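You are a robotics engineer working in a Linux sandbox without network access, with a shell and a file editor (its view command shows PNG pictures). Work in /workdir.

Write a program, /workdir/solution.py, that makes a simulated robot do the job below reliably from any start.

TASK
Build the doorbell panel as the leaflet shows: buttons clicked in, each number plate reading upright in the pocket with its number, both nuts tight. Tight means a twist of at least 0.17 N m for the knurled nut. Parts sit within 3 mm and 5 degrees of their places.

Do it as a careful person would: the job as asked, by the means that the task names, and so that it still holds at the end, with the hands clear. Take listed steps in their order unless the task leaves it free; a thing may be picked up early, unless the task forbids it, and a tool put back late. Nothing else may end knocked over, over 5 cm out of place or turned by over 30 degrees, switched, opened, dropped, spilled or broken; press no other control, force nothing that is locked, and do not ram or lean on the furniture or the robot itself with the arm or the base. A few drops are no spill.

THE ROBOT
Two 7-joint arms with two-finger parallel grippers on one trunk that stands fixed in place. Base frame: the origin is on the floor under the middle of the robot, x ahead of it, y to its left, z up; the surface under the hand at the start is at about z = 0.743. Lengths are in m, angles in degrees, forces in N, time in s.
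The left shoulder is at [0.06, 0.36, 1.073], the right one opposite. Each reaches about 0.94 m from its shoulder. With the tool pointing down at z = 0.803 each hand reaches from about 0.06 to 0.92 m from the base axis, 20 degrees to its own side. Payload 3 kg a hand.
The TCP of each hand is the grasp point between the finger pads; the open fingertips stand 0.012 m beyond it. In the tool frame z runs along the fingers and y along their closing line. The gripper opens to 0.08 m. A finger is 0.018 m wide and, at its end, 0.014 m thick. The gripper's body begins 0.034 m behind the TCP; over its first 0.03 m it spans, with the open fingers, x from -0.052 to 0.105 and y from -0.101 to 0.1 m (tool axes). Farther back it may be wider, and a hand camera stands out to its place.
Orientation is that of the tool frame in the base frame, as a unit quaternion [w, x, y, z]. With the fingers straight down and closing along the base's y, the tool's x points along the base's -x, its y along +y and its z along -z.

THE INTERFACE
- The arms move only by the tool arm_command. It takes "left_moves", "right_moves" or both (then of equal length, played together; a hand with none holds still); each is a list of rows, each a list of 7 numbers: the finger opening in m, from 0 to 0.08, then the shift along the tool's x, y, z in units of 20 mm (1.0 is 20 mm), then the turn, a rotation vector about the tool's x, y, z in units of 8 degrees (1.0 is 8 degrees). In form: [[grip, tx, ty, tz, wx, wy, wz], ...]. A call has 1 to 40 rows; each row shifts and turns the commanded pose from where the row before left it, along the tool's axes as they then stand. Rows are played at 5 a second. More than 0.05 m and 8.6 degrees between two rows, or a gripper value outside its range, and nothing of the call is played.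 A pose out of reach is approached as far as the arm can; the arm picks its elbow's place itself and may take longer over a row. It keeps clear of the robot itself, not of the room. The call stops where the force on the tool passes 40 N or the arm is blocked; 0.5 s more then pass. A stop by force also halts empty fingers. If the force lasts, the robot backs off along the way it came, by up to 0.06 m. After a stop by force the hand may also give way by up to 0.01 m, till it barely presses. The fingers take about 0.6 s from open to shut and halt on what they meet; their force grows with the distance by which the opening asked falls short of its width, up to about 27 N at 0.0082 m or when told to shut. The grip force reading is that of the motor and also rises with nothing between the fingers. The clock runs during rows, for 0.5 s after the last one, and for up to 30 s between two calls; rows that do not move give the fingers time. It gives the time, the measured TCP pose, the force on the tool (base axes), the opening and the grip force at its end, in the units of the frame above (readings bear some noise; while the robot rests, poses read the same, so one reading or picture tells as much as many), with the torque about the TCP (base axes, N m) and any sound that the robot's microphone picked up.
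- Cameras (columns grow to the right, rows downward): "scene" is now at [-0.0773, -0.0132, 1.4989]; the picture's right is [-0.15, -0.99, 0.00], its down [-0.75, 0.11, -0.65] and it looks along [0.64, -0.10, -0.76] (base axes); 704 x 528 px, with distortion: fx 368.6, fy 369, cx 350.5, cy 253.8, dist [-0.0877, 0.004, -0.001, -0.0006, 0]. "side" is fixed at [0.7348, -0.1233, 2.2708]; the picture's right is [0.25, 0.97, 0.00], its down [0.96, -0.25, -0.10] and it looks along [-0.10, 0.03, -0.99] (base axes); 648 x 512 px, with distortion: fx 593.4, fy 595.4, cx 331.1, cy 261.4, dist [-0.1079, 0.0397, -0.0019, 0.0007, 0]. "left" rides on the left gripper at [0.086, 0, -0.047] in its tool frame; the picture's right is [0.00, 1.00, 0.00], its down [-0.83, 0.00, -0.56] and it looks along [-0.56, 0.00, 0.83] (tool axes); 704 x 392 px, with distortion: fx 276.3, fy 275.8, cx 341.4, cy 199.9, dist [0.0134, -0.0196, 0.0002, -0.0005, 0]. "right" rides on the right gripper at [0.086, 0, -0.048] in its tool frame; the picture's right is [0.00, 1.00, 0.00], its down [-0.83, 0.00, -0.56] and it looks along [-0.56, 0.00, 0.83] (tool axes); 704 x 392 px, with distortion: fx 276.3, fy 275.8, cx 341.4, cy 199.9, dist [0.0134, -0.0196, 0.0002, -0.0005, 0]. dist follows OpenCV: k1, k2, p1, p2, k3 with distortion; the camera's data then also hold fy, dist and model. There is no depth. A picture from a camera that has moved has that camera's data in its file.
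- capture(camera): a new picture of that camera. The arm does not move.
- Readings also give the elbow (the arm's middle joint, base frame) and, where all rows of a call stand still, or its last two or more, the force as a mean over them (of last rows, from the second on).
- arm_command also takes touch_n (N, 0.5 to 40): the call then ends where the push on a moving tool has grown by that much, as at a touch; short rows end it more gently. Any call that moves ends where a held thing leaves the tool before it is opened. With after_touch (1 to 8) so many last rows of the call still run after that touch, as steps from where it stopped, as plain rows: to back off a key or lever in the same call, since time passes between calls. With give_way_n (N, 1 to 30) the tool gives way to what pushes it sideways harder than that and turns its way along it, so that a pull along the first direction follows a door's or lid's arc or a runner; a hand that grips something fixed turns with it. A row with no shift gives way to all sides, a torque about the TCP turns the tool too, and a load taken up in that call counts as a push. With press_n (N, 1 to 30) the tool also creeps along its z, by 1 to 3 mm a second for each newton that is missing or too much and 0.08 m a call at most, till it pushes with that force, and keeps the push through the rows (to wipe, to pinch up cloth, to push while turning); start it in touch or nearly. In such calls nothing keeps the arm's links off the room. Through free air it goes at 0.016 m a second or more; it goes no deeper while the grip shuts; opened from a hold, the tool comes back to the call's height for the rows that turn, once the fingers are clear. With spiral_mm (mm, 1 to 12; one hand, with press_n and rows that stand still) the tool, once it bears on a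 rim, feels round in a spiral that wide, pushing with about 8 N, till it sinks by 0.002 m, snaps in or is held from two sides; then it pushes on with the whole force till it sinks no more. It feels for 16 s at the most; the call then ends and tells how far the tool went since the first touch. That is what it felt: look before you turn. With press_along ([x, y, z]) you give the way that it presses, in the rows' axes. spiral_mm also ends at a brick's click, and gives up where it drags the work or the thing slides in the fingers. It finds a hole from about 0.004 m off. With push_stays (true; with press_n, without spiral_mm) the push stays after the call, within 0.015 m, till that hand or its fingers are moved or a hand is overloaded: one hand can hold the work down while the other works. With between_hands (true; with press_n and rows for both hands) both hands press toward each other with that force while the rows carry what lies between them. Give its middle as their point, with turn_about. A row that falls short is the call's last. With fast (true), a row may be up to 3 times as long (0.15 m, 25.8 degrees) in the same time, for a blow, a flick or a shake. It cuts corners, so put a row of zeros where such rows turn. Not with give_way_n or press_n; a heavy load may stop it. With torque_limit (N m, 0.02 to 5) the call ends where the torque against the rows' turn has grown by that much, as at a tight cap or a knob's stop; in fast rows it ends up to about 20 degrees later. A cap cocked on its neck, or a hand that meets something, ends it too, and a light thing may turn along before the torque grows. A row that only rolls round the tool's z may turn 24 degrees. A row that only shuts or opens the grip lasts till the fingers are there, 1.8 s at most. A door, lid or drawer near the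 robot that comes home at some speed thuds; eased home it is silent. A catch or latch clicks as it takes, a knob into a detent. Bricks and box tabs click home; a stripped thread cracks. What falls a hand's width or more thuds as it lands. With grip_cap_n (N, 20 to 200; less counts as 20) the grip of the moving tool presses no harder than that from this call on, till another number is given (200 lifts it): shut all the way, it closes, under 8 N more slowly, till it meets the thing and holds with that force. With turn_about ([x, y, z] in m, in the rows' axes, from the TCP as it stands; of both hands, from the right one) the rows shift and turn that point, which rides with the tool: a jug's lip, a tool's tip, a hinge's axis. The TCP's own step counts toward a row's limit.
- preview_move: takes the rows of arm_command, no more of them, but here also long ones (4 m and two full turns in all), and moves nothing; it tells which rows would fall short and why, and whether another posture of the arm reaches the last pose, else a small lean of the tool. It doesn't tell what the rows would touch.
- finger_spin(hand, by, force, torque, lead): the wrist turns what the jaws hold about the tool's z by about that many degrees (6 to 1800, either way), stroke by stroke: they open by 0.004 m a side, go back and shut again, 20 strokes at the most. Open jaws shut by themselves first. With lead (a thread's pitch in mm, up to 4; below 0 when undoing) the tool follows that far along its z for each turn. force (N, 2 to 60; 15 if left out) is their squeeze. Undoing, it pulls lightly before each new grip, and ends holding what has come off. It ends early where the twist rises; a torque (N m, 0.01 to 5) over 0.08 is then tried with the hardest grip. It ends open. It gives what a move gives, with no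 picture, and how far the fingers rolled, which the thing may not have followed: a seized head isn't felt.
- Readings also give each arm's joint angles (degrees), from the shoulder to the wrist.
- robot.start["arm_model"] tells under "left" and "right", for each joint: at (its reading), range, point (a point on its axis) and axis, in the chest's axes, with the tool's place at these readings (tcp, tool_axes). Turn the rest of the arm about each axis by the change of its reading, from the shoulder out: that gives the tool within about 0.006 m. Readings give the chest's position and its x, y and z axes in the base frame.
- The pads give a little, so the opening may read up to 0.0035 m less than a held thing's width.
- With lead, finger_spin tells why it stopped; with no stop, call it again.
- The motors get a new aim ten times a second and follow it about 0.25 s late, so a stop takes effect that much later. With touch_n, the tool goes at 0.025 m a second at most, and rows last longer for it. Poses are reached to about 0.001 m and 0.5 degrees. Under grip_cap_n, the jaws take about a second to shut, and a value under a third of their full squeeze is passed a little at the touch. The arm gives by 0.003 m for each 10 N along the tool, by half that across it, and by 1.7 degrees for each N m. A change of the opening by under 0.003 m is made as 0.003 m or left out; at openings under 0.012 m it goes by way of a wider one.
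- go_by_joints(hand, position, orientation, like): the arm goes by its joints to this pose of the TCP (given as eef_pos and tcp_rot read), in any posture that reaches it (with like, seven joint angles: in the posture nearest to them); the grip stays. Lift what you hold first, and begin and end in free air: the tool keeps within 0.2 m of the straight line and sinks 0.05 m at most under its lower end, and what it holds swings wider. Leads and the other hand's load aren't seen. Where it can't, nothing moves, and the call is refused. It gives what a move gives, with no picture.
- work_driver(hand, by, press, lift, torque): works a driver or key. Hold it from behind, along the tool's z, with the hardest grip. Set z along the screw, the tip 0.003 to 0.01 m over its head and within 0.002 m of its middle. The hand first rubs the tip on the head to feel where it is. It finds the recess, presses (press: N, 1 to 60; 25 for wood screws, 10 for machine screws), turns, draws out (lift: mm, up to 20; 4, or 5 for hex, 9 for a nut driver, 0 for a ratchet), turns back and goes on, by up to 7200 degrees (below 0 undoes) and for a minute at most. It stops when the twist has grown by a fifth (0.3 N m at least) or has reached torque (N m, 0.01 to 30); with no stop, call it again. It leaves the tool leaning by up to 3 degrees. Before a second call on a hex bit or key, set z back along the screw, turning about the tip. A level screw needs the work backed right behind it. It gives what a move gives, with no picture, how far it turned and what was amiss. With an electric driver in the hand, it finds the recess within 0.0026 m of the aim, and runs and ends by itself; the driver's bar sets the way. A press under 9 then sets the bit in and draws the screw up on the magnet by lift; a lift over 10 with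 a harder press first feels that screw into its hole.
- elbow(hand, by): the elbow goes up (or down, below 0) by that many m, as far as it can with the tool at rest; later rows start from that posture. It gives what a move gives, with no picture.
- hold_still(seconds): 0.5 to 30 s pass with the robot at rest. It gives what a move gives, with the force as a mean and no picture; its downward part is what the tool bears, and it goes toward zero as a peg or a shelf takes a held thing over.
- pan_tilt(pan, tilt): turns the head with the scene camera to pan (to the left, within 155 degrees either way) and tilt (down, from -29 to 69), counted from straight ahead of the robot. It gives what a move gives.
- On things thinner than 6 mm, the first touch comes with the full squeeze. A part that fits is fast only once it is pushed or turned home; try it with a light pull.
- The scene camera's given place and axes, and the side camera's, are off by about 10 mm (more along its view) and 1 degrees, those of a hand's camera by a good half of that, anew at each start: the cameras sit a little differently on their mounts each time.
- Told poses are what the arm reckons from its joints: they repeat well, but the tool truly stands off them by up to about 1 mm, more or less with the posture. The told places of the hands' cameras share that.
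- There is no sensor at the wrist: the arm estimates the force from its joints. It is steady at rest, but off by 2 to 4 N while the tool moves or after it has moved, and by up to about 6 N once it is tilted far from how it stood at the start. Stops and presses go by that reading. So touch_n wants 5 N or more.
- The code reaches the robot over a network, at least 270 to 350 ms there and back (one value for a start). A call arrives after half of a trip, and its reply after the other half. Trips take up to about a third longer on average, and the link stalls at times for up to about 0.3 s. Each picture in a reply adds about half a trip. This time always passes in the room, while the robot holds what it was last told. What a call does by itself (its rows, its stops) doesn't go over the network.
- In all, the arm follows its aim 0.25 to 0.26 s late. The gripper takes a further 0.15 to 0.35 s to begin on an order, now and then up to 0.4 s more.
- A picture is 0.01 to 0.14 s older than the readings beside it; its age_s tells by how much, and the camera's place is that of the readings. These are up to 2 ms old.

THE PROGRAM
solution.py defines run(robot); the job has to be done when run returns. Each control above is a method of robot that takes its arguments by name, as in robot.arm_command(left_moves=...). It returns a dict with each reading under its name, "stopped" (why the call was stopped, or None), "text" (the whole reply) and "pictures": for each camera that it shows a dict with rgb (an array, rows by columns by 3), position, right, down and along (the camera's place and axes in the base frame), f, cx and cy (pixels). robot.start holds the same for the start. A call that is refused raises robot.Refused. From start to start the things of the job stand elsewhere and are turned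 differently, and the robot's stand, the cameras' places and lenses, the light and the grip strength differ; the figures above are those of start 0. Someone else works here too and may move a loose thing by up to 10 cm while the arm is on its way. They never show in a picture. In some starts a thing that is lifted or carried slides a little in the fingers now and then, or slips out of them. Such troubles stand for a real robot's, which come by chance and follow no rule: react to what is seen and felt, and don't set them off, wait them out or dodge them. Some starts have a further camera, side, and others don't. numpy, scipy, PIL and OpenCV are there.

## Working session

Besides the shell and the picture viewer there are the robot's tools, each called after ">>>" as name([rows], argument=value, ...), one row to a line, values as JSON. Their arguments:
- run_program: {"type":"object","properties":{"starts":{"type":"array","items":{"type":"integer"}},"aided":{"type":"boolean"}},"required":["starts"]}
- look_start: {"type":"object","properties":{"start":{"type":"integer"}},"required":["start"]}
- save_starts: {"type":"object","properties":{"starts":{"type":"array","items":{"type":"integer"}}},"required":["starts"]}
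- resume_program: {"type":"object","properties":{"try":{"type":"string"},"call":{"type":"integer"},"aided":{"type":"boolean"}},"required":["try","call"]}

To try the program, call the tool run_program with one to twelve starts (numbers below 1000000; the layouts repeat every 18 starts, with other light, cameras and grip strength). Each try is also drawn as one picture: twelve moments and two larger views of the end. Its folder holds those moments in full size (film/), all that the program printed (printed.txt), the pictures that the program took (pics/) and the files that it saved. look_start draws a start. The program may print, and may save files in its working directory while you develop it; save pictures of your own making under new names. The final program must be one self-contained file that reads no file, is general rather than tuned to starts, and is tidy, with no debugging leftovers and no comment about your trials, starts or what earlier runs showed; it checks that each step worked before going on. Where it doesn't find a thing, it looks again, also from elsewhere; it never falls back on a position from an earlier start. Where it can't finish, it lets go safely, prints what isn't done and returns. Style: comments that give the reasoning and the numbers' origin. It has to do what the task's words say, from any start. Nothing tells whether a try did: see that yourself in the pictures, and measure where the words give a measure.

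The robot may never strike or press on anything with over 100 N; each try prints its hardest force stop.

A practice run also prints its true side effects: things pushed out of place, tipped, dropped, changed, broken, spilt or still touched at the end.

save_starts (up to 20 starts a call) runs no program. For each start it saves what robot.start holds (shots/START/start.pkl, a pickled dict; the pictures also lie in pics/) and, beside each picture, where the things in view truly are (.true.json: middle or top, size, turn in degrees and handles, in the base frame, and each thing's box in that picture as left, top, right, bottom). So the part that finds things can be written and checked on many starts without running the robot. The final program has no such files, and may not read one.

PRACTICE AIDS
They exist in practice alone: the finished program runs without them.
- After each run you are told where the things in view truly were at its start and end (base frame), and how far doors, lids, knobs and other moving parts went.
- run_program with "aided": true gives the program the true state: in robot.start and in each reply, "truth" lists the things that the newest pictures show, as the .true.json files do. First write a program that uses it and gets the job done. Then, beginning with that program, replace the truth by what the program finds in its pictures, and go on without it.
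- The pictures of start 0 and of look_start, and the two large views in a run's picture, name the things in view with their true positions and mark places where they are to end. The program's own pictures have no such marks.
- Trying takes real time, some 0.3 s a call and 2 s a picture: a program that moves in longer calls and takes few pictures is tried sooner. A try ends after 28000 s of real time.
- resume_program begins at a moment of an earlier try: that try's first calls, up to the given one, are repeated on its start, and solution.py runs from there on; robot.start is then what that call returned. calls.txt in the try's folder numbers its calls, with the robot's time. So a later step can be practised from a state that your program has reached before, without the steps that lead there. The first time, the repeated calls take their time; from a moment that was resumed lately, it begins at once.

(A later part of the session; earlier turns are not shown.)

```bash
cd /workdir && ls && wc -l src/*.py dev/*.py && cat src/10_geometry.py src/20_view.py
```

```text
dev
pics
runs
shots
solution.py
src
start0
tmp
   159 src/10_geometry.py
   230 src/20_view.py
    75 src/22_colour.py
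    61 src/25_calibration.py
   147 src/30_shapes.py
    36 src/32_fit.py
   161 src/34_find.py
    85 src/36_bench.py
   169 src/40_arm.py
   250 src/45_motion.py
   178 src/50_plan.py
   335 src/60_job.py
    59 dev/ba.py
    27 dev/ba2.py
    59 dev/ba_lin.py
    38 dev/base0.py
    12 dev/build.py
    19 dev/fing.py
    18 dev/layouts.py
    84 dev/lib.py
    41 dev/logger.py
    12 dev/m_close.py
    11 dev/m_elbow.py
    42 dev/m_gather.py
    14 dev/m_nut.py
    58 dev/m_phys.py
    15 dev/mont.py
    18 dev/prep.py
    32 dev/room.py
    30 dev/room2.py
    19 dev/room3.py
    13 dev/setup.py
    17 dev/t_cal0.py
    27 dev/t_cal1.py
    29 dev/t_col.py
    22 dev/t_col2.py
    31 dev/t_dims.py
    13 dev/t_dims2.py
     7 dev/t_dry.py
    21 dev/t_find.py
    23 dev/t_null.py
    16 dev/t_panel.py
    29 dev/t_plan.py
    26 dev/vis0.py
  2768 total
"""Builds the doorbell panel in the leaflet's order: speaker, eight buttons, number
plates 1-4 and 5-8, face plate, two knurled nuts.

The back panel is fixed to the bench, so everything is planned in its frame: the origin
is the middle of its top, x runs to the right as its digits read, y away from the
reader, z up. The panel also serves as the target on which each hand camera is
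calibrated. Parts are found by fitting their edges to the hand cameras' pictures. A part
that can't go straight to its place (tipped over, or out of the placing arm's reach) is
first set down on the mat, as often as it takes to right it.

Lengths are in m, angles in degrees, forces in N, unless a name or comment says otherwise.
"""
import functools
import itertools

import cv2
import numpy as np
from scipy.optimize import least_squares
from scipy.spatial.transform import Rotation

MM = 0.001
X, Y, Z = np.eye(3)

# ---- The kit and the bench, measured by triangulation in calibrated hand pictures. ----
PANEL_HALF = np.array([140, 80]) * MM
ROWS = np.array([54, 18, -18, -54]) * MM
SOCKETS = np.array([[x * MM, y] for x in (-46, 47) for y in ROWS])
POCKETS = np.array([[x * MM, y] for x in (-8, 85) for y in ROWS])  # numbered 1 to 8
SPEAKER_WELL = np.array([-88, 36]) * MM
STUDS = np.array([[-118, -40], [126, 0]]) * MM
STUD_TOP = 20 * MM
FLOOR = -6 * MM  # of sockets, pockets and the well
MAT_Z, BENCH_Z = -30 * MM, -39 * MM
MAT = np.array([[-0.450, -0.215], [0.410, 0.125]])  # lower and upper corner
TAPE = np.array([[-0.320, 0.125], [0.180, 0.165]])
BENCH = np.array([[-0.610, -0.245], [0.770, 0.515]])
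# Centroid of each printed digit from the middle of its pocket.
DIGIT_OFFSETS = np.array([[-0.27, -0.62], [-0.04, -0.20], [0.38, -0.06], [0.33, -0.21],
                          [-0.18, 0.18], [-0.45, -0.13], [-0.11, 1.62], [-0.22, 0.04]]) * MM
DIGITS = np.c_[POCKETS + DIGIT_OFFSETS, np.full(8, -5.5 * MM)]
# The bench's height is told as about 0.743 m; this only seeds the search for the panel.
PANEL_HEIGHT_GUESS = 0.743 - BENCH_Z

# ---- The gripper, from the robot's description. ----
TIP = 12 * MM  # fingertips beyond the TCP
FINGER_HALF_WIDTH, FINGER_THICKNESS = 9 * MM, 14 * MM
OPEN = 80 * MM


class Trouble(Exception):
    """A step didn't work out; the caller looks again and retries."""


# ======================================================================================
# Poses: 4 x 4 matrices, singly or stacked
# ======================================================================================

def pose(place=(0, 0, 0), axes=np.eye(3)):
    place, axes = np.asarray(place, float), np.asarray(axes, float)
    result = np.zeros(np.broadcast_shapes(place.shape[:-1], axes.shape[:-2]) + (4, 4))
    result[..., :3, :3], result[..., :3, 3], result[..., 3, 3] = axes, place, 1
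    return result


def shift(x=0.0, y=0.0, z=0.0):
    return pose(np.stack(np.broadcast_arrays(x, y, z), -1))


def turn(axis, degrees):
    vector = np.radians(degrees)[..., None] * np.asarray(axis, float)
    matrix = Rotation.from_rotvec(vector.reshape(-1, 3)).as_matrix()
    return pose(axes=matrix.reshape(vector.shape + (3,)))


def inverse(frame):
    axes = np.swapaxes(frame[..., :3, :3], -1, -2)
    return pose(-(axes @ frame[..., :3, 3:])[..., 0], axes)


def rotated(frame, vectors):
    return np.asarray(vectors) @ np.swapaxes(frame[..., :3, :3], -1, -2)


def placed(frame, points):
    """Points (n x 3) given in the frame, in the frame's parent."""
    return rotated(frame, points) + frame[..., None, :3, 3]


def rotation_vector(frame):
    """In radians."""
    matrix = frame[..., :3, :3]
    return Rotation.from_matrix(matrix.reshape(-1, 3, 3)).as_rotvec().reshape(matrix.shape[:-1])


def difference(start, end):
    """Shift and rotation vector (radians), both in the parent's axes, from start to end."""
    return np.concatenate([end[..., :3, 3] - start[..., :3, 3],
                           rotation_vector(end @ inverse(start))], -1)


def nudged(frame, step):
    """The frame shifted and turned about its own origin: the reverse of difference()."""
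    spin = turn(step[..., 3:], np.degrees(1.0))
    return pose(frame[..., :3, 3] + step[..., :3], (spin @ frame)[..., :3, :3])


def length(vectors):
    return np.sqrt(np.einsum("...i,...i", vectors, vectors))


def unit(vectors):
    return vectors / (length(vectors)[..., None] + 1e-12)


def apart(a, b):
    """Distance and angle between two poses."""
    step = difference(a, b)
    return length(step[..., :3]), np.degrees(length(step[..., 3:]))


def angle_between(a, b):
    return np.degrees(np.arccos(np.clip(np.sum(unit(a) * unit(b), -1), -1, 1)))


def wrapped(degrees):
    return (degrees + 180) % 360 - 180


# Fingers straight down, closing along the panel's x, the camera on the reader's side.
DOWN = pose(axes=np.array([-Y, -X, -Z]).T)


def aim(place, yaw=0.0, pitch=0.0, roll=0.0):
    """A tool pose. Pitch turns about the closing line and raises the camera."""
    return pose(place) @ turn(Z, yaw) @ DOWN @ turn(Y, pitch) @ turn(X, roll)


def grid(*values):
    """Every combination of the values, as one flat array for each."""
    return [v.ravel() for v in np.meshgrid(*values, indexing="ij")]


def inside(points, corners, margin=0.0):
    x, y = points[..., 0], points[..., 1]
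    return ((x >= corners[0][0] - margin) & (x <= corners[1][0] + margin)
            & (y >= corners[0][1] - margin) & (y <= corners[1][1] + margin))


def box_distance(points, low, high):
    """Signed distance from a box that is aligned with the axes."""
    excess = np.maximum(np.asarray(low) - points, points - np.asarray(high))
    deepest = np.maximum(np.maximum(excess[..., 0], excess[..., 1]), excess[..., 2])
    return length(np.maximum(excess, 0)) + np.minimum(deepest, 0)


def box_corners(low, high):
    return np.array(list(itertools.product(*zip(low, high))))


# ======================================================================================
# Pictures
# ======================================================================================

def sample(image, pixels, interpolation=cv2.INTER_LINEAR):
    """The image's values at an array of pixel positions of any shape."""
    flat = pixels.reshape(-1, 2).astype(np.float32)
    count = len(flat)
    block = np.zeros((count // 1024 + 1, 1024, 2), np.float32)  # remap limits each side
    block.reshape(-1, 2)[:count] = flat
    values = cv2.remap(image, block, None, interpolation, borderMode=cv2.BORDER_CONSTANT)
    return values.reshape(-1, *image.shape[2:])[:count].reshape(pixels.shape[:-1] + image.shape[2:])


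def plane(low, high, step, z=0.0):
    """A level raster of points: rows run along y, columns along x."""
    x, y = np.meshgrid(np.arange(low[0], high[0] + step / 2, step),
                       np.arange(low[1], high[1] + step / 2, step))
    return np.stack([x, y, np.full_like(x, z)], -1)


def finger_blocks(gap):
    """Corners (tool frame) of each finger's pad and of the slanted stem behind it."""
    pad = [(0, TIP), (FINGER_THICKNESS, TIP), (0, -7 * MM), (FINGER_THICKNESS, -7 * MM)]
    stem = [(9 * MM, -5 * MM), (16 * MM, -5 * MM), (16 * MM, -24 * MM), (27 * MM, -24 * MM)]
    return [np.array([[x, side * (gap / 2 + y), z] for y, z in outline
                      for x in (-FINGER_HALF_WIDTH, FINGER_HALF_WIDTH)])
            for side in (-1, 1) for outline in (pad, stem)]


class View:
    """One picture and the camera that took it."""

    def __init__(self, picture):
        self.rgb = np.asarray(picture["rgb"], np.uint8)
        axes = np.array([picture["right"], picture["down"], picture["along"]]).T
        self.told = pose(picture["position"], Rotation.from_matrix(axes).as_matrix())
        self.camera = self.told
        self.focal = np.array([picture["f"], picture.get("fy", picture["f"])])
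        self.centre = np.array([picture["cx"], picture["cy"]]) - 0.5  # told from the corner
        self.distortion = np.array(picture.get("dist", np.zeros(5)), float)
        self.told_tool = self.tool = self.gap = self.cast = None  # known for a hand's picture
        self._usable = self._slopes = None

    @property
    def eye(self):
        return self.camera[:3, 3]

    def project(self, points):
        local = (points - self.eye) @ self.camera[:3, :3]
        depth = np.maximum(local[..., 2], 1e-4)
        x, y = local[..., 0] / depth, local[..., 1] / depth
        # The lens model folds back beyond the picture's corners, so it is frozen there.
        r2 = np.minimum(x * x + y * y, 2.6)
        k1, k2, p1, p2, k3 = self.distortion
        gain = 1 + r2 * (k1 + r2 * (k2 + r2 * k3)) + np.clip(2 * (p1 * y + p2 * x), -0.1, 0.1)
        return (np.stack([x * gain + p2 * r2, y * gain + p1 * r2], -1)
                * self.focal + self.centre)

    def rays(self, pixels):
        wanted = (pixels - self.centre) / self.focal
        flat = cv2.undistortPoints(wanted.reshape(-1, 1, 2), np.eye(3), self.distortion)
        flat = flat.reshape(pixels.shape)
        return unit(rotated(self.camera, np.concatenate([flat, np.ones_like(flat[..., :1])], -1)))

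    def on_level(self, rays, z):
        """Where the rays meet the level z."""
        return self.eye + rays * ((z - self.eye[2]) / np.minimum(rays[..., 2], -1e-3))[..., None]

    @property
    def usable(self):
        """Mask of the pixels that show neither the border nor the hand's own fingers."""
        if self._usable is None:
            self._usable = np.zeros(self.rgb.shape[:2], np.uint8)
            self._usable[3:-3, 3:-3] = 1
            if self.tool is not None:
                for block in finger_blocks(self.gap):
                    self.paint(self._usable, placed(self.tool, block), 0, margin=3)
        return self._usable

    def paint(self, mask, points, value, margin=0):
        """Fills the outline of a convex body in a mask."""
        pixels = np.clip(self.project(points), -3000, 3000)
        hull = cv2.convexHull(np.round(pixels).astype(np.int32))
        cv2.fillConvexPoly(mask, hull, value)
        if margin:
            cv2.polylines(mask, [hull], True, value, 2 * margin)

    def sees(self, points):
        return sample(self.usable, self.project(points), cv2.INTER_NEAREST) > 0

    def colours(self, points):
        return sample(self.rgb, self.project(points)).astype(np.float32)

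    def label_map(self):
        return label_pixels(self)

    def labels(self, points):
        return sample(self.label_map, self.project(points), cv2.INTER_NEAREST)

    def blank(self, points):
        """Takes a convex body out of the labels."""
        if self.sees(points).any():
            self.paint(self.label_map, points, 0, margin=2)

    @property
    def slopes(self):
        """Gradients of log colour across and down (times 10000), which don't depend on the light."""
        if self._slopes is None:
            logs = np.log(cv2.GaussianBlur(self.rgb.astype(np.float32), (0, 0), 0.8) + 20)
            self._slopes = [cv2.Sobel(logs, cv2.CV_32F, dx, 1 - dx, scale=1e4 / 8).astype(np.int16)
                            for dx in (1, 0)]
        return self._slopes

    def across(self, points, tangents):
        """Pixels of points on edges, and the unit normals of those edges in the picture."""
        pixels = self.project(points)
        along = unit(self.project(points + 0.2 * MM * tangents) - pixels)
        return pixels, np.stack([-along[..., 1], along[..., 0]], -1)

    def contrast(self, pixels, normals):
        """The colour gradient along the normals, less what runs across them."""
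        gx, gy = (sample(g, pixels) * np.float32(1e-4) for g in self.slopes)
        nx, ny = normals[..., :1].astype(np.float32), normals[..., 1:].astype(np.float32)
        return np.maximum(length(gx * nx + gy * ny) - length(gx * ny - gy * nx), 0)

    def snap(self, pixels, normals, reach):
        """Moves expected edge pixels along their normals onto the nearest strong edge.

        Returns the new pixels and their contrast.
        """
        steps = np.arange(-reach - 0.5, reach + 0.6, 0.5)
        line = pixels[:, None] + steps[:, None] * normals[:, None]
        strength = self.contrast(line, normals[:, None])
        peaks = (strength[:, 1:-1] >= strength[:, :-2]) & (strength[:, 1:-1] > strength[:, 2:])
        strength, steps = strength[:, 1:-1] * peaks, steps[1:-1]
        best = np.argmax(np.sqrt(strength) * np.exp(-(steps / reach) ** 2), 1)
        # The lens blurs in linear light: only there is the steepest point the true edge.
        near = steps[best][:, None] + np.arange(-2.0, 2.1, 0.25)
        line = pixels[:, None] + near[..., None] * normals[:, None]
        light = sample(self.rgb.astype(np.float32), line, cv2.INTER_CUBIC) ** 2
        slope = length(light[:, 2:] - light[:, :-2])
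        weight = np.maximum(slope - 0.7 * slope.max(1, keepdims=True), 0) + 1e-6
        offset = np.sum(weight * near[:, 1:-1], 1) / weight.sum(1)
        return pixels + offset[:, None] * normals, strength[np.arange(len(best)), best]


# ======================================================================================
# Finding the back panel, and calibrating a hand on it
# ======================================================================================

PANEL_RIM = 20 * MM  # of mat around the panel that is part of its template


def panel_template(step):
    """Brightness and greenness of the empty panel, seen from above."""
    points = plane(-PANEL_HALF - PANEL_RIM, PANEL_HALF + PANEL_RIM, step)
    on_mat = ~inside(points, [-PANEL_HALF, PANEL_HALF])
    bright = 0.45 * on_mat + 0.45 * (length(points[..., :2] - SPEAKER_WELL) < 23 * MM)
    for pocket, socket in zip(POCKETS, SOCKETS):
        for half, gain in (((23 * MM, 11 * MM), 0.4), ((4 * MM, 7 * MM), 0.45)):
            bright += gain * inside(points, [pocket - half, pocket + half])
        bright += 0.5 * (length(points[..., :2] - socket) < 4 * MM)
    return cv2.GaussianBlur(np.dstack([bright, 0.45 * on_mat]).astype(np.float32), (0, 0), 1)


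def match_panel(view, frame, reach, yaws, step):
    """Best match of the panel's template within reach of the frame's origin: score, pose."""
    template = panel_template(step)
    points = placed(frame, plane((-reach, -reach), (reach, reach), step))
    seen = view.sees(points)
    if not seen.any():
        return 0.0, frame
    logs = np.log(view.colours(points) + 10)
    green = np.clip(2 * logs[..., 1] - logs[..., 0] - logs[..., 2], 0, 0.6)
    picture = np.dstack([logs.mean(2), green])
    blank = np.median(picture[seen], 0)
    picture[~seen] = blank
    middle = (len(picture) - 1) / 2
    best = 0.0, frame
    for yaw in yaws:
        spin = cv2.getRotationMatrix2D((middle, middle), float(yaw), 1)
        level = cv2.warpAffine(picture, spin, picture.shape[:2], borderValue=blank.tolist())
        scores = cv2.matchTemplate(level, template, cv2.TM_CCOEFF_NORMED)
        # A blank area correlates with anything, so half the template's contrast is asked.
        power = cv2.matchTemplate(level, template, cv2.TM_CCOEFF)
        scores[power < 0.4 * template.var((0, 1)).sum() * template[..., 0].size] = 0
        _, score, _, corner = cv2.minMaxLoc(scores)
        if score > best[0]:
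            x, y = (np.array(corner) - middle) * step + PANEL_HALF + PANEL_RIM
            best = score, frame @ turn(Z, yaw) @ shift(x, y)
    return best


def find_digits(view, panel):
    """Numbers and pixels of the centroids of the pockets' digits that the view shows."""
    window = plane((-9 * MM, -10 * MM), (9 * MM, 10 * MM), 0.25 * MM)
    numbers, pixels = [], []
    for number, centre in enumerate(DIGITS):
        for _ in range(4):
            points = placed(panel, centre + window)
            grey = view.colours(points).min(2)
            dark, light = np.percentile(grey, [35, 97])
            ink = np.clip(2 * (grey - dark) / (light - dark + 1e-6) - 0.5, 0, 1) + 1e-9
            centre = centre + np.tensordot(ink, window, 2) / ink.sum()
        cut_off = max(ink[[0, -1]].max(), ink[:, [0, -1]].max()) > 0.3
        # The pocket's rim hides part of a digit that is seen too much aslant.
        sight = rotated(inverse(panel), view.eye - points[0, 0])
        steep = abs(sight[0]) < 2.5 * sight[2] and abs(sight[1]) < 0.75 * sight[2]
        if light > 1.3 * dark and steep and not cut_off and view.sees(points).all():
            numbers.append(number)
            pixels.append(view.project(placed(panel, centre[None]))[0])
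    return numbers, np.reshape(pixels, (-1, 2))


def find_outline(view, panel):
    """Points on the panel's top edges that stand against the mat: points, pixels, normals."""
    share = np.linspace(-0.9, 0.9, 8)
    outward = np.repeat([X, -X, Y, -Y], len(share), 0)
    tangents = np.cross(Z, outward)
    points = (outward + np.tile(share, 4)[:, None] * tangents) * [*PANEL_HALF, 0]
    there = placed(panel, points)
    pixels, normals = view.across(there, rotated(panel, tangents))
    pixels, contrast = view.snap(pixels, normals, 4)
    wall_hidden = np.sum((view.eye - there) * rotated(panel, outward), 1) < -10 * MM
    good = view.sees(there) & wall_hidden & (contrast > 0.04)
    return points[good], pixels[good], normals[good]
```

```bash
cd /workdir && cat src/22_colour.py src/25_calibration.py
```

```text
# ======================================================================================
# Telling materials by colour
# ======================================================================================

# A tint is (log red/green, log blue/green), counted from that of grey. It stays the same in
# light and shade. The figures are medians over hand pictures of each material.
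MAT_TINT, WOOD_TINT, TAPE_TINT = np.array([[-0.18, -0.13], [0.17, -0.26], [-0.01, 0.04]])
WOOD_LIGHTER = 0.37  # than the mat, in log brightness
# For each colour: the direction of its tint, the spread of that, and the least strength.
# The strength parts green from the mat, orange from the wood, yellow from a blend of the two.
HUES = {"red": (-12, 15, 0.3), "orange": (-50, 17, 0.45), "yellow": (-86, 19, 0.28), "green": (-139, 18, 0.33),
        "teal": (-179, 18, 0.24), "blue": (124, 28, 0.2), "purple": (64, 18, 0.2), "pink": (20, 16, 0.18)}
LABELS = ["unseen", "ground", "mixed", "white", "grey", "black", *HUES]


def evidence(**weights):
    """How much each label speaks for a material (1) or against it (-1)."""
    weights = {"unseen": 0, "ground": -1, "mixed": 0.2, "white": 0, "grey": 0, "black": 0, **weights}
    return np.array([weights.get(label, -0.5) for label in LABELS], np.float32)


EVIDENCE = {**{colour: evidence(**{colour: 1}) for colour in HUES},
            "brass": evidence(yellow=1, orange=0.5, mixed=0.3, white=-0.3),
            "white": evidence(white=1, grey=0.8, black=0.3, mixed=0.3),
            "black": evidence(black=1, grey=0.7, white=-0.3),
            "steel": evidence(white=1, grey=1, black=1, mixed=1, ground=-0.6),
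            "mirror": evidence(white=1, grey=1, black=1, mixed=1, ground=-0.1),
            "hole": evidence(black=1, mixed=0.5, white=-0.5, ground=0),
            "window": evidence(ground=1, white=-1, grey=-0.5)}


def tints(rgb):
    logs = np.log(rgb + np.float32(8))
    return logs[..., ::2] - logs[..., 1:2]


def colour_cast(views):
    """The tint that a camera gives to grey, from the mat around the panel."""
    points = plane(-PANEL_HALF - 0.045, PANEL_HALF + 0.045, 5 * MM, MAT_Z)
    points = points[~inside(points, [-PANEL_HALF, PANEL_HALF], 0.02)]
    return np.median(np.concatenate([tints(view.colours(points[view.sees(points)])) for view in views]), 0) - MAT_TINT


def label_pixels(view):
    """For each pixel, its index into LABELS."""
    smooth = cv2.GaussianBlur(view.rgb.astype(np.float32), (0, 0), 0.7)
    tint, bright = tints(smooth) - np.float32(view.cast), np.log(smooth.max(2) + 8)
    strength, hue = length(tint), np.degrees(np.arctan2(tint[..., 1], tint[..., 0]))
    size = bright.shape[::-1]

    def enlarged(coarse):
        return cv2.resize(coarse.astype(np.float32), size)

    rays = view.rays(plane((1.5, 1.5), np.array(size) - 2.5, 4)[..., :2])
    high, low = view.on_level(rays, MAT_Z), view.on_level(rays, BENCH_Z)
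    mat = (enlarged(inside(high, MAT, 10 * MM)) > 0) & (length(tint - MAT_TINT) < 0.08)
    wood = (enlarged(inside(high, MAT, -3 * MM)) < 1) & (length(tint - WOOD_TINT) < 0.11)

    # Brightness counts against that of the mat in the same light; 4.85 is its usual level.
    level, weight = (cv2.GaussianBlur(each[::4, ::4].astype(np.float32), (0, 0), 10)
                     for each in (bright * (mat | wood) - WOOD_LIGHTER * wood, mat | wood))
    bright -= enlarged((level + 4.85e-3) / (weight + 1e-3))
    tape = (enlarged(inside(low, TAPE, 4 * MM)) > 0) & (length(tint - TAPE_TINT) < 0.06) & (bright < 0.4)

    labels = np.full(bright.shape, LABELS.index("mixed"), np.uint8)
    for name, least in (("black", -9), ("grey", -0.1), ("white", 0.25)):
        labels[(strength < 0.13) & (bright > least)] = LABELS.index(name)
    for name, (direction, spread, least) in HUES.items():
        labels[(strength > least) & (np.abs(wrapped(hue - direction)) < spread)] = LABELS.index(name)
    panel = np.any([inside(view.on_level(rays, z), [-PANEL_HALF, PANEL_HALF], MM) for z in (0, MAT_Z / 2, MAT_Z)], 0)
    printed = inside(view.on_level(rays, FLOOR), [POCKETS[3] - (0.025, 0.012), POCKETS[4] + (0.025, 0.012)])
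    printed |= length(view.on_level(rays, FLOOR)[..., :2] - SPEAKER_WELL) < 0.025
    panel = (enlarged(panel) > 0) & (strength < 0.18) & ((bright < 0.25) | (enlarged(printed) > 0))
    labels[mat | wood | tape | panel] = LABELS.index("ground")
    return labels * view.usable * (enlarged(inside(low, BENCH, -6 * MM)) > 0.5)
class Sighting:
    """The marks of the panel that one hand picture shows."""

    def __init__(self, view, panel):
        self.view = view
        self.numbers, self.digits = find_digits(view, panel)
        self.rim, self.rim_pixels, self.rim_normals = find_outline(view, panel)

    def misses(self):
        """In pixels, for the camera as the view now has it."""
        digits = self.view.project(DIGITS[self.numbers]) - self.digits
        rim = np.sum((self.view.project(self.rim) - self.rim_pixels) * self.rim_normals, 1)
        return np.r_[digits.ravel(), 0.5 * rim]


class Calibration:
    """Where the panel stands as one arm reckons, and how its camera sits on the mount."""

    # What each value may be off by: the panel's place and turn (it lies level), and the
    # camera's place and turn (after the robot's description).
    SPREAD = np.r_[[0.05] * 3, np.radians([0.05, 0.05, 10]), [5 * MM, 5 * MM, 10 * MM], np.radians([0.7] * 3)]
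    PIXEL_NOISE = 0.4

    def __init__(self, panel):
        self.seed = self.panel = panel
        self.values = np.zeros(len(self.SPREAD))
        self.sightings = []
        self.cast = np.zeros(2)

    def apply(self, view):
        view.camera = inverse(self.panel) @ view.told @ nudged(np.eye(4), self.values[6:])
        view.tool, view.cast = inverse(self.panel) @ view.told_tool, self.cast

    def misses(self, scaled):
        self.values = scaled * self.SPREAD
        self.panel = nudged(self.seed, self.values[:6])
        for sighting in self.sightings:
            self.apply(sighting.view)
        return np.concatenate([scaled] + [each.misses() / self.PIXEL_NOISE for each in self.sightings])

    def solve(self):
        self.misses(least_squares(self.misses, self.values / self.SPREAD, loss="soft_l1").x)

    def add(self, view):
        """Takes in one more picture; tells whether it shows the panel."""
        reach, yaws = (0.2, [0]) if self.sightings else (0.25, np.arange(-9, 9.1, 1.5))
        panel = match_panel(view, np.eye(4), reach, yaws, 2 * MM)[1]
        earlier = self.sightings
        # The second pass finds the marks anew, from where the first one expects them.
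        for guess in (panel, np.eye(4)):
            sighting = Sighting(view, guess)
            self.sightings = earlier + [sighting]
            self.solve()
        if len(sighting.numbers) >= 4 and np.median(np.abs(sighting.misses())) < 1:
            self.cast = colour_cast([each.view for each in self.sightings])
            return True
        self.sightings = earlier
        self.solve()
        return False
```

```bash
cd /workdir && cat src/30_shapes.py src/32_fit.py
```

```text
# ======================================================================================
# The parts' shapes
# ======================================================================================

class Prism:
    """An upright cylinder (radius) or box (two half widths) of a part. Sizes are in mm.

    One without height is a mark on a face. Trust is less for rounded or mirroring edges,
    which don't show quite where they are.
    """

    def __init__(self, half, bottom, top, material, centre=(0, 0), trust=1.0, facing=1):
        self.half, self.centre = np.atleast_1d(half) * MM, np.array([*centre, 0]) * MM
        self.bottom, self.top = bottom * MM, top * MM
        self.material, self.trust, self.facing = material, trust, facing
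        self.round, self.flat = len(self.half) == 1, bottom == top

    def distance(self, points):
        across = (points - self.centre)[..., :2]
        across = length(across)[..., None] if self.round else np.abs(across)
        along = np.maximum(self.bottom - points[..., 2:], points[..., 2:] - self.top)
        excess = np.concatenate([across - self.half, along], -1)
        deepest = np.maximum(np.maximum(excess[..., 0], excess[..., 1]), excess[..., -1])
        return length(np.maximum(excess, 0)) + np.minimum(deepest, 0)

    def corners(self, sides):
        if self.round:
            return self.centre + self.half * turn(Z, np.arange(sides) * 360 / sides)[:, :3, 0]
        return self.centre + np.array([[1, -1, 0], [1, 1, 0], [-1, 1, 0], [-1, -1, 0]]) * [*self.half, 0]

    def edges(self, spacing):
        """Rows of: point, tangent, the normals of the two faces, sharpness, trust."""
        rows = []

        def line(a, b, one, other, sharp):
            count = max(1, round(length(b - a) / spacing))
            for share in (np.arange(count) + 0.5) / count:
                rows.append([*(a + share * (b - a)), *unit(b - a), *one, *other, sharp, self.trust])

        sides = max(16, round(6.3 * self.half[0] / spacing))
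        ring = self.corners(sides)
        if self.round:  # the middles of the polygon's sides are to lie on the circle
            ring = self.centre + (ring - self.centre) / np.cos(np.pi / sides)
        ends = [(self.top, self.facing)] if self.flat else [(self.top, 1), (self.bottom, -1)]
        for (a, b), (z, up) in itertools.product(zip(ring, np.roll(ring, -1, 0)), ends):
            line(a + z * Z, b + z * Z, up * Z, up * Z if self.flat else unit(np.cross(b - a, Z)), True)
        if not self.flat:
            ring = self.corners(48)
            normals = unit(np.cross(ring - np.roll(ring, 1, 0), Z))
            for corner, one, other in zip(ring, normals, np.roll(normals, -1, 0)):
                line(corner + self.bottom * Z, corner + self.top * Z, one, other, not self.round)
        return np.array(rows)


class Shape:
    """A kind of part. Its origin is the middle of its outline and height, z points up.

    Sizes are in mm. The sides are the ways to grip it, as the heading of the closing line
    and the width there; the first one suits its seat. The fingertips go past the handle by depth.
    """

    def __init__(self, name, height, prisms, spacing, rests, sides, depth, self_righting=30, handle=(0, 0, 0)):
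        self.name, self.height, self.prisms = name, height * MM, prisms
        self.sides, self.depth, self.handle = sides, depth * MM, np.array(handle) * MM
        self.self_righting = self_righting  # it falls back onto its foot from this tilt
        self.solids = [prism for prism in prisms if not prism.flat]
        self.round = all(prism.round for prism in prisms)
        self.rests = np.array(rests)  # the ways in which it can lie on a level top
        self.edges = np.concatenate([prism.edges(spacing * MM) for prism in prisms])
        self.hull = np.concatenate([solid.corners(16) + z * Z for solid in self.solids
                                    for z in (solid.bottom, solid.top)])
        self.radius = length(self.hull).max()
        self.skin, self.normals, self.materials = self.cover(1.6 * spacing * MM)
        self.evidence = np.array([EVIDENCE[material] for material in self.materials])
        self.wobble = np.degrees(2.5 * MM / self.radius)  # what a fit of its tilt may be off by
        self._shown = {}

    def distance(self, points):
        return np.min([solid.distance(points) for solid in self.solids], 0)

    def cover(self, spacing):
        """Evenly spread points on the surface, their normals and their materials."""
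        ticks = np.arange(-self.radius, self.radius, spacing)
        # A skew lattice meets all faces alike.
        points = rotated(turn(unit(np.array([1, 2, 3])), 50), np.stack(grid(ticks, ticks, ticks), 1))
        points = points[np.abs(self.distance(points)) < spacing / 2]
        normals = unit(np.stack([self.distance(points + 1e-5 * axis) - self.distance(points)
                                 for axis in (X, Y, Z)], 1))
        points = points - self.distance(points)[:, None] * normals
        materials = np.full(len(points), self.prisms[0].material, object)
        for prism in self.prisms:
            # A mark may stand a little proud of the face that bears it.
            onto = points * [1, 1, 0] + prism.top * Z if prism.flat else points
            bears = (prism.distance(onto) < 0.01 * MM) & (length(onto - points) < 2 * MM)
            points[bears], materials[bears] = onto[bears], prism.material
        if self.name == "nut":  # its flat faces are polished
            materials[(materials == "steel") & (np.abs(normals[:, 2]) > 0.7)] = "mirror"
        return points, normals, materials

    def unhidden(self, points, eye):
        """Which of the points on the part the part itself doesn't hide from the eye."""
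        way = np.geomspace(0.7 * MM, 50 * MM, 14)[:, None, None] * unit(eye - points)
        return self.distance(points + way).min(0) > -0.05 * MM

    def visible_edges(self, eye):
        """Points, tangents and trust of the edges that show from the eye (part's frame)."""
        sight = unit(eye - self.edges[:, :3])
        one, other = (np.sum(sight * self.edges[:, i:i + 3], 1) > 0 for i in (6, 9))
        edges = self.edges[np.where(self.edges[:, 12] > 0, one | other, one ^ other)]
        edges = edges[self.unhidden(edges[:, :3], eye)]
        return edges[:, :3], edges[:, 3:6], edges[:, 13]

    def shown(self, eyes):
        """For each eye (part's frame), the area with which each point of the skin shows."""
        sights = unit(eyes)
        cells, which = np.unique(np.round(4 * sights), axis=0, return_inverse=True)
        for cell in map(tuple, cells):
            if cell not in self._shown:
                far = 0.15 * unit(np.array(cell))
                self._shown[cell] = self.unhidden(self.skin + 0.7 * MM * self.normals, far)
        table = np.array([self._shown[cell] for cell in map(tuple, cells)])
        return np.maximum(sights @ self.normals.T, 0) * table[which.ravel()] * (4 / len(self.skin))


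def tipped(*degrees):
    return [turn(X, angle) for angle in degrees]


SPEAKER = Shape("speaker", 16, [Prism(23, -7.5, 7.5, "black")], 4, tipped(0, 90), [(0, 46)], 0.5, 45)
BUTTON = Shape("button", 19, [Prism(8, -9.2, 6.7, "brass"), Prism(5.65, 8.3, 8.3, "white")],
               1.7, tipped(0, 90, 180), [(0, 16)], 1, 34)
NUT = Shape("nut", 16, [Prism(12.3, -3, 8, "steel"), Prism(7, -8, -3, "steel", trust=0.5),
                        Prism(3.35, 8, 8, "hole"), Prism(3.35, -8, -8, "hole", facing=-1)], 
            1.8, tipped(0, 43, 90, 180), [(0, 24.6)], 0, 30)
PLATE_COLOURS = ["red", "orange", "yellow", "green", "teal", "blue", "purple", "pink"]  # 1 to 8
PLATES = [Shape(f"plate {number}", 16,
                [Prism((23.7, 10.7), -8, -3.9, colour, trust=0.4), Prism((21.7, 8.7), -3.9, 7.7, colour, trust=0.6),
                 Prism((16, 6), 8.2, 8.2, "white")], 
                2.5, tipped(0, 100, 180) + [turn(Y, 100)], [(90, 18.5), (0, 46)], 0.5, 45)
          for number, colour in enumerate(PLATE_COLOURS, 1)]
BAR_X = 26 * MM
FACE_PLATE = Shape("face plate", 24,
                   [Prism(PANEL_HALF / MM, -12, -9.7, "steel"), Prism((6, 60), -9.7, 11, "white", (BAR_X / MM, 0), 0.2),
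                    Prism(27, -9.7, 3, "steel", SPEAKER_WELL / MM, 0.2)]
                   + [Prism(half, -9.7, -9.7, "window", centre / MM) for half, centres in
                      (((23.25, 10.3), POCKETS), (9.4, SOCKETS), (4.2, STUDS)) for centre in centres],
                   7, tipped(0), [(0, 14)], 1, handle=(BAR_X / MM, 0, 3))
def edge_matches(shape, frame, view, reach):
    """The part's visible edge points, the pixels they snap to, their normals and weights."""
    points, tangents, trust = shape.visible_edges(placed(inverse(frame), view.eye[None])[0])
    seen = view.sees(placed(frame, points))
    pixels, normals = view.across(placed(frame, points[seen]), rotated(frame, tangents[seen]))
    pixels, contrast = view.snap(pixels, normals, reach)
    return points[seen], pixels, normals, trust[seen] * np.clip(contrast / 0.08 - 0.15, 0, 1)


def refine(shape, frame, views, spread, reaches=(4, 2.5, 1.5, 1.5)):
    """Moves the part's edges onto the pictures' edges.

    The spread says how far it may shift (m) and turn (degrees) along each of the views' axes.
    """
    spread = np.r_[spread[:3], np.radians(spread[3:])]
    scaled = np.zeros(6)
    for reach in reaches:
        current = nudged(frame, scaled * spread)
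        probes = nudged(current, 1e-5 * np.eye(6))
        misses, slopes, weights = [], [], []
        for view in views:
            points, pixels, normals, weight = edge_matches(shape, current, view, reach)
            miss = np.sum((view.project(placed(current, points)) - pixels) * normals, -1)
            probed = np.sum((view.project(placed(probes, points)) - pixels) * normals, -1)
            misses.append(miss)
            slopes.append((probed - miss).T / 1e-5 * spread)
            weights.append(weight)
        misses, slopes, weights = (np.concatenate(each) for each in (misses, slopes, weights))
        step = np.zeros(6)
        for tolerance in (reach, reach / 2, reach / 3, reach / 3):  # stray edges count ever less
            weighted = slopes.T * (weights / (1 + ((misses + slopes @ step) / tolerance) ** 2))
            step = -np.linalg.solve(weighted @ slopes + np.eye(6), weighted @ misses + scaled)
        scaled += step
    return nudged(frame, scaled * spread)
```

```bash
cd /workdir && cat src/34_find.py src/36_bench.py
```

```text
RANDOM = np.random.default_rng(0)
LEVEL = np.array([3 * MM, 3 * MM, 0.3 * MM, 0.01, 0.01, 6])  # spreads for a part that lies flat
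ANY_WAY = np.array([3 * MM, 3 * MM, 3 * MM, 10, 10, 10])
# The strokes of "FLAT" on a label, and a bar for the digit: x, y of both ends in mm.
LETTERING = np.array([[-13, -2.7, -13, 2.8], [-13, 2.6, -9.6, 2.6], [-13, 0, -9.8, 0], [-7.7, 2.8, -7.7, -2.4],
                      [-7.7, -2.4, -4.2, -2.4], [-3, -2.7, -0.7, 2.8], [-0.7, 2.8, 1.7, -2.7], [-2, -1, 0.7, -1],
                      [2.1, 2.6, 6.5, 2.6], [4.3, 2.6, 4.3, -2.7], [11.7, 2.6, 11.7, -2.6]]) * MM


def ground_height(points):
    return np.where(inside(points, [-PANEL_HALF, PANEL_HALF]), 0.0, np.where(inside(points, MAT), MAT_Z, BENCH_Z))


def lowered(shape, frames):
    """The frames moved up or down till the part touches the ground."""
    points = placed(frames, np.r_[shape.hull, shape.skin])
    return shift(z=(ground_height(points) - points[..., 2]).max(-1)) @ frames


def colour_match(shape, frames, views):
    """For each frame, how much of the part's area shows the right colours, and how much shows."""
    matching, shown = 0, 1e-6
    for view in views:
        labels = view.labels(placed(frames, shape.skin))
        areas = shape.shown(placed(inverse(frames), view.eye[None])[:, 0]) * (labels > 0) / len(views)
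        matching += np.sum(areas * shape.evidence[np.arange(len(shape.skin)), labels], 1)
        shown += areas.sum(1)
    return matching, shown


def edge_match(shape, frames, views):
    """For frames that differ little, the share of the part's edges that the pictures confirm."""
    found, expected = 0.0, 1e-6
    for view in views:
        points, tangents, trust = shape.visible_edges(placed(inverse(frames[0]), view.eye[None])[0])
        trust = trust * view.sees(placed(frames[0], points))
        normals = view.across(placed(frames[0], points), rotated(frames[0], tangents))[1]
        found += np.tanh(view.contrast(view.project(placed(frames, points)), normals) / 0.09) @ trust
        expected += trust.sum()
    return found / expected


def quality(shape, frame, views):
    """Near 1 for a true fit, under 0.5 for a false one."""
    matching, shown = colour_match(shape, frame[None], views)
    return np.cbrt(matching / np.maximum(shown, 0.4) * edge_match(shape, frame[None], views) ** 2)[0]


def climb(score, frame, spread, rounds=5):
    """Random search for a higher score, in steps that shrink. The spread is as for refine()."""
    for size in np.geomspace(1, 0.25, rounds):
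        moves = RANDOM.normal(size=(36, 6)) * np.r_[spread[:3], np.radians(spread[3:])] * size
        moves[0] = 0
        trials = nudged(frame, moves)
        frame = trials[np.argmax(score(trials))]
    return frame


def likeness(shape, frames, views):
    return 0.6 * colour_match(shape, frames, views)[0] + edge_match(shape, frames, views)


def ways_to_lie(shape, place):
    """For each way of lying near a place: poses (headings x offsets), and whether they are level."""
    ring = turn(Z, np.arange(0, 360, 45))[:, :3, 0]
    spots = place * [1, 1, 0] + 0.25 * shape.radius * np.r_[[0 * X], ring]
    grounds = ground_height(place + 0.8 * shape.radius * ring)
    for rest in shape.rests:
        yaws = [0] if shape.round and abs(rest[2, 2]) > 0.99 else np.arange(0, 360, 15)
        turned = turn(Z, yaws)[:, None] @ rest
        for ground in set(grounds):
            yield pose(spots + (ground - placed(rest, shape.hull)[:, 2].min()) * Z) @ turned, True
        if np.ptp(grounds) and rest[2, 2] > 0.99 and shape is not FACE_PLATE:  # it may lean on the step
            downhill = unit(-(grounds - grounds.mean()) @ ring)
            for lean in (15, 30, 55):
                yield lowered(shape, pose(spots) @ turn(np.cross(Z, downhill), lean) @ turned), False


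def locate(shape, place, views, effort=2):
    """The pose of a part near a place, however it lies. More effort follows up more guesses."""
    def by_colour(frames):
        return colour_match(shape, frames, views)[0]

    def by_both(frames):
        return likeness(shape, frames, views)

    def spread(level):
        step, lean = 0.1 * shape.radius, 0 if level else shape.wobble
        return np.array([step, step, lean * 0.15 * MM, lean, lean, 4 + shape.wobble])

    def finish(frame, level):
        for size in (0.5, 0.12) if shape is FACE_PLATE else (0.5,):
            frame = climb(by_both, frame, size * spread(level), 4)
        frame = refine(shape, frame, views, LEVEL if level else ANY_WAY, (3, 2, 1.5))
        # A free fit always scores a little higher, so it has to be clearly better.
        return by_both(frame[None])[0] - (0 if level else 0.06), frame

    guesses = []
    for frames, level in ways_to_lie(shape, place):
        # Colours hardly tell one end from the other, so each range of headings gets a guess.
        for sector in np.array_split(frames, min(len(frames), effort)):
            sector = sector.reshape(-1, 4, 4)
            frame = climb(by_colour, sector[np.argmax(by_colour(sector))], spread(level), 3)
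            guesses.append((by_both(frame[None])[0], frame, level))
    fits = [finish(frame, level) for _, frame, level in sorted(guesses, key=lambda guess: -guess[0])[:effort + 1]]
    best = max(fits, key=lambda fit: fit[0])
    leaning = finish(best[1], False)  # on another part
    locate.fits = [(round(float(s), 2), round(angle_between(f[:3, 2], Z))) for s, f in fits + [leaning]] #dev
    return leaning[1] if leaning[0] > best[0] + 0.03 else best[1]


def legibility(frame, views):
    """Above zero if the plate's label reads along its x axis, below if it reads the other way."""
    window = plane((-14.5 * MM, -4 * MM), (14.5 * MM, 4 * MM), 0.5 * MM, 8.2 * MM).reshape(-1, 3)
    share = np.linspace(0, 1, 12)[:, None, None]
    strokes = (share * LETTERING[:, :2] + (1 - share) * LETTERING[:, 2:]).reshape(-1, 2)
    ink = np.exp(-(length(window[:, None, :2] - strokes).min(1) / MM) ** 2)
    points, votes = placed(frame, window), [0.0]
    for view in views:
        if view.sees(points).all() and angle_between(view.eye - frame[:3, 3], frame[:3, 2]) < 70:
            dark = -view.colours(points).mean(1)
            votes.append(np.corrcoef(dark, ink)[0, 1] - np.corrcoef(dark, ink[::-1])[0, 1])
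    return max(votes, key=abs)


def best_views(views, place, count=3):
    """The views that show a place best: from near by and from above."""
    showing = [view for view in views if view.sees(place + 12 * MM * np.array([X, -X, Y, -Y])).all()]
    return sorted(showing, key=lambda view: length(view.eye - place) ** 2 / (view.eye - place)[2])[:count]


def likely_places(shape, views, raster):
    """Points of the raster where the views agree on the part's main colour, the surest first."""
    table = np.maximum(EVIDENCE[shape.prisms[0].material], 0)
    votes, weights = 0, 1e-9
    for view in views:
        labels = view.labels(raster)
        weight = (labels > 0) * unit(view.eye - raster)[..., 2] ** 2
        votes, weights = votes + weight * table[labels], weights + weight
    step = raster[0, 1, 0] - raster[0, 0, 0]
    core, around = (cv2.GaussianBlur((votes / np.maximum(weights, 0.5)) ** 2, (0, 0), share * shape.radius / step)
                    for share in (0.35, 1.2))
    heat = core - around
    peaks = (heat >= cv2.dilate(heat, np.ones((5, 5)))) & (heat > 0.08)
    return raster[peaks][np.argsort(-heat[peaks])]


def find_leaflet(views):
    """The middle of the leaflet's lower edge, with z up along the paper; or None."""
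    x, z = grid(np.linspace(-0.57, 0.57, 58) * LEAFLET_SIZE[0], np.array([-15, -9, -4, 4, 9, 15, 40]) * MM)
    paper = np.where((np.abs(x) < LEAFLET_SIZE[0] / 2) & (z > 0), 1, -1)
    table = EVIDENCE["white"].round()

    def score(frames):
        labels = np.array([view.labels(placed(frames, np.c_[x, 0 * x, z])) for view in views])
        return np.mean(table[labels].sum(0) / np.maximum((labels > 0).sum(0), 1) * paper, 1)

    across, back, yaw = grid(np.arange(-0.2, 0.21, 0.05), np.arange(0.15, 0.36, 0.012), np.arange(-24, 25, 4))
    frames = shift(across, back, BENCH_Z) @ turn(Z, yaw) @ turn(X, -LEAFLET_LEAN)
    frame = climb(score, frames[np.argmax(score(frames))], [0.025, 0.006, 0, 0, 0, 2], 9)
    return frame if score(frame[None])[0] > 0.6 else None
class Part:
    def __init__(self, shape, frame):
        self.shape, self.frame = shape, frame
        self.troubles = 0

    @property
    def place(self):
        return self.frame[:3, 3]

    @property
    def tilt(self):
        return angle_between(self.frame[:3, 2], Z)

    @property
    def level(self):
        """Whether it lies as it can on level ground."""
        return landing(self.shape, self.frame)[1] < 1

    def distance(self, points):
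        return self.shape.distance(placed(inverse(self.frame), points))


# The kit, the most distinct kinds first: what is found is blanked out for the kinds after it.
KIT = {FACE_PLATE: 1, **{plate: 1 for plate in PLATES}, SPEAKER: 1, BUTTON: 8, NUT: 2}
POSSIBLE_FIT, GOOD_FIT, SURE_FIT = 0.3, 0.45, 0.7


class Inventory:
    """Where the parts are: loose on the bench, or fitted to the panel."""

    def __init__(self, room):
        self.room, self.loose, self.fitted = room, [], []

    def missing(self, shape):
        return KIT[shape] - sum(part.shape is shape for part in self.loose + self.fitted)

    def from_parts(self, points, skip=None, horizon=0.06):
        """Distance of each point from all parts but one, up to the horizon."""
        nearest = np.full(points.shape[:-1], horizon)
        for part in self.loose + self.fitted:
            near = length(points - part.place) < part.shape.radius + horizon
            if part is not skip and near.any():
                nearest[near] = np.minimum(nearest[near], part.distance(points[near]))
        return nearest

    def clearance(self, points, skip=None):
        return np.minimum(self.room.clearance(points), self.from_parts(points, skip))

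    def search(self, views, corners):
        """Looks between the corners for all parts that aren't accounted for."""
        raster = plane(np.maximum(corners[0], BENCH[0] + 8 * MM), np.minimum(corners[1], BENCH[1]), 3 * MM)
        raster[..., 2] = ground_height(raster) + 8 * MM
        for part in self.loose + self.fitted:
            self.blank(part, views)
        for shape in filter(self.missing, KIT):
            places = [place for place in likely_places(shape, views, raster)
                      if self.clearance(place[None])[0] > 0 and best_views(views, place)]
            fits = []
            for place in places[:self.missing(shape) + 3]:
                frame = locate(shape, place, best_views(views, place))
                fits.append((quality(shape, frame, best_views(views, place)), Part(shape, frame)))
                if sum(goodness > SURE_FIT for goodness, _ in fits) == KIT[shape]:
                    break
            for goodness, part in sorted(fits, key=lambda fit: -fit[0]):
                part.quality = goodness #dev
                log('  find', shape.name, (part.place * 1000).round(), 'tilt %.0f q %.2f' % (part.tilt, goodness), 'need', self.missing(shape), 'free', self.clearance(part.place[None])[0] > 3 * MM) #dev
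                if goodness > POSSIBLE_FIT and self.missing(shape) and self.clearance(part.place[None])[0] > 3 * MM:
                    self.loose.append(part)
                    self.blank(part, views)

    def update_around(self, target, views):
        """Forgets the neighbours of a part that are gone, and looks for newcomers."""
        for part in list(self.loose):
            if part is not target and length(part.place - target.place) < 0.1 + part.shape.radius:
                matching, shown = colour_match(part.shape, part.frame[None], views[-2:])
                if shown > 0.5 and matching < -0.15 * shown:
                    log('gone', part.shape.name, part.place, matching, shown) #dev
                    self.loose.remove(part)
        if any(map(self.missing, KIT)):
            self.search(views, [target.place[:2] - 0.1, target.place[:2] + 0.1])

    @staticmethod
    def blank(part, views):
        for view in views:
            view.blank(placed(part.frame, part.shape.hull))
```

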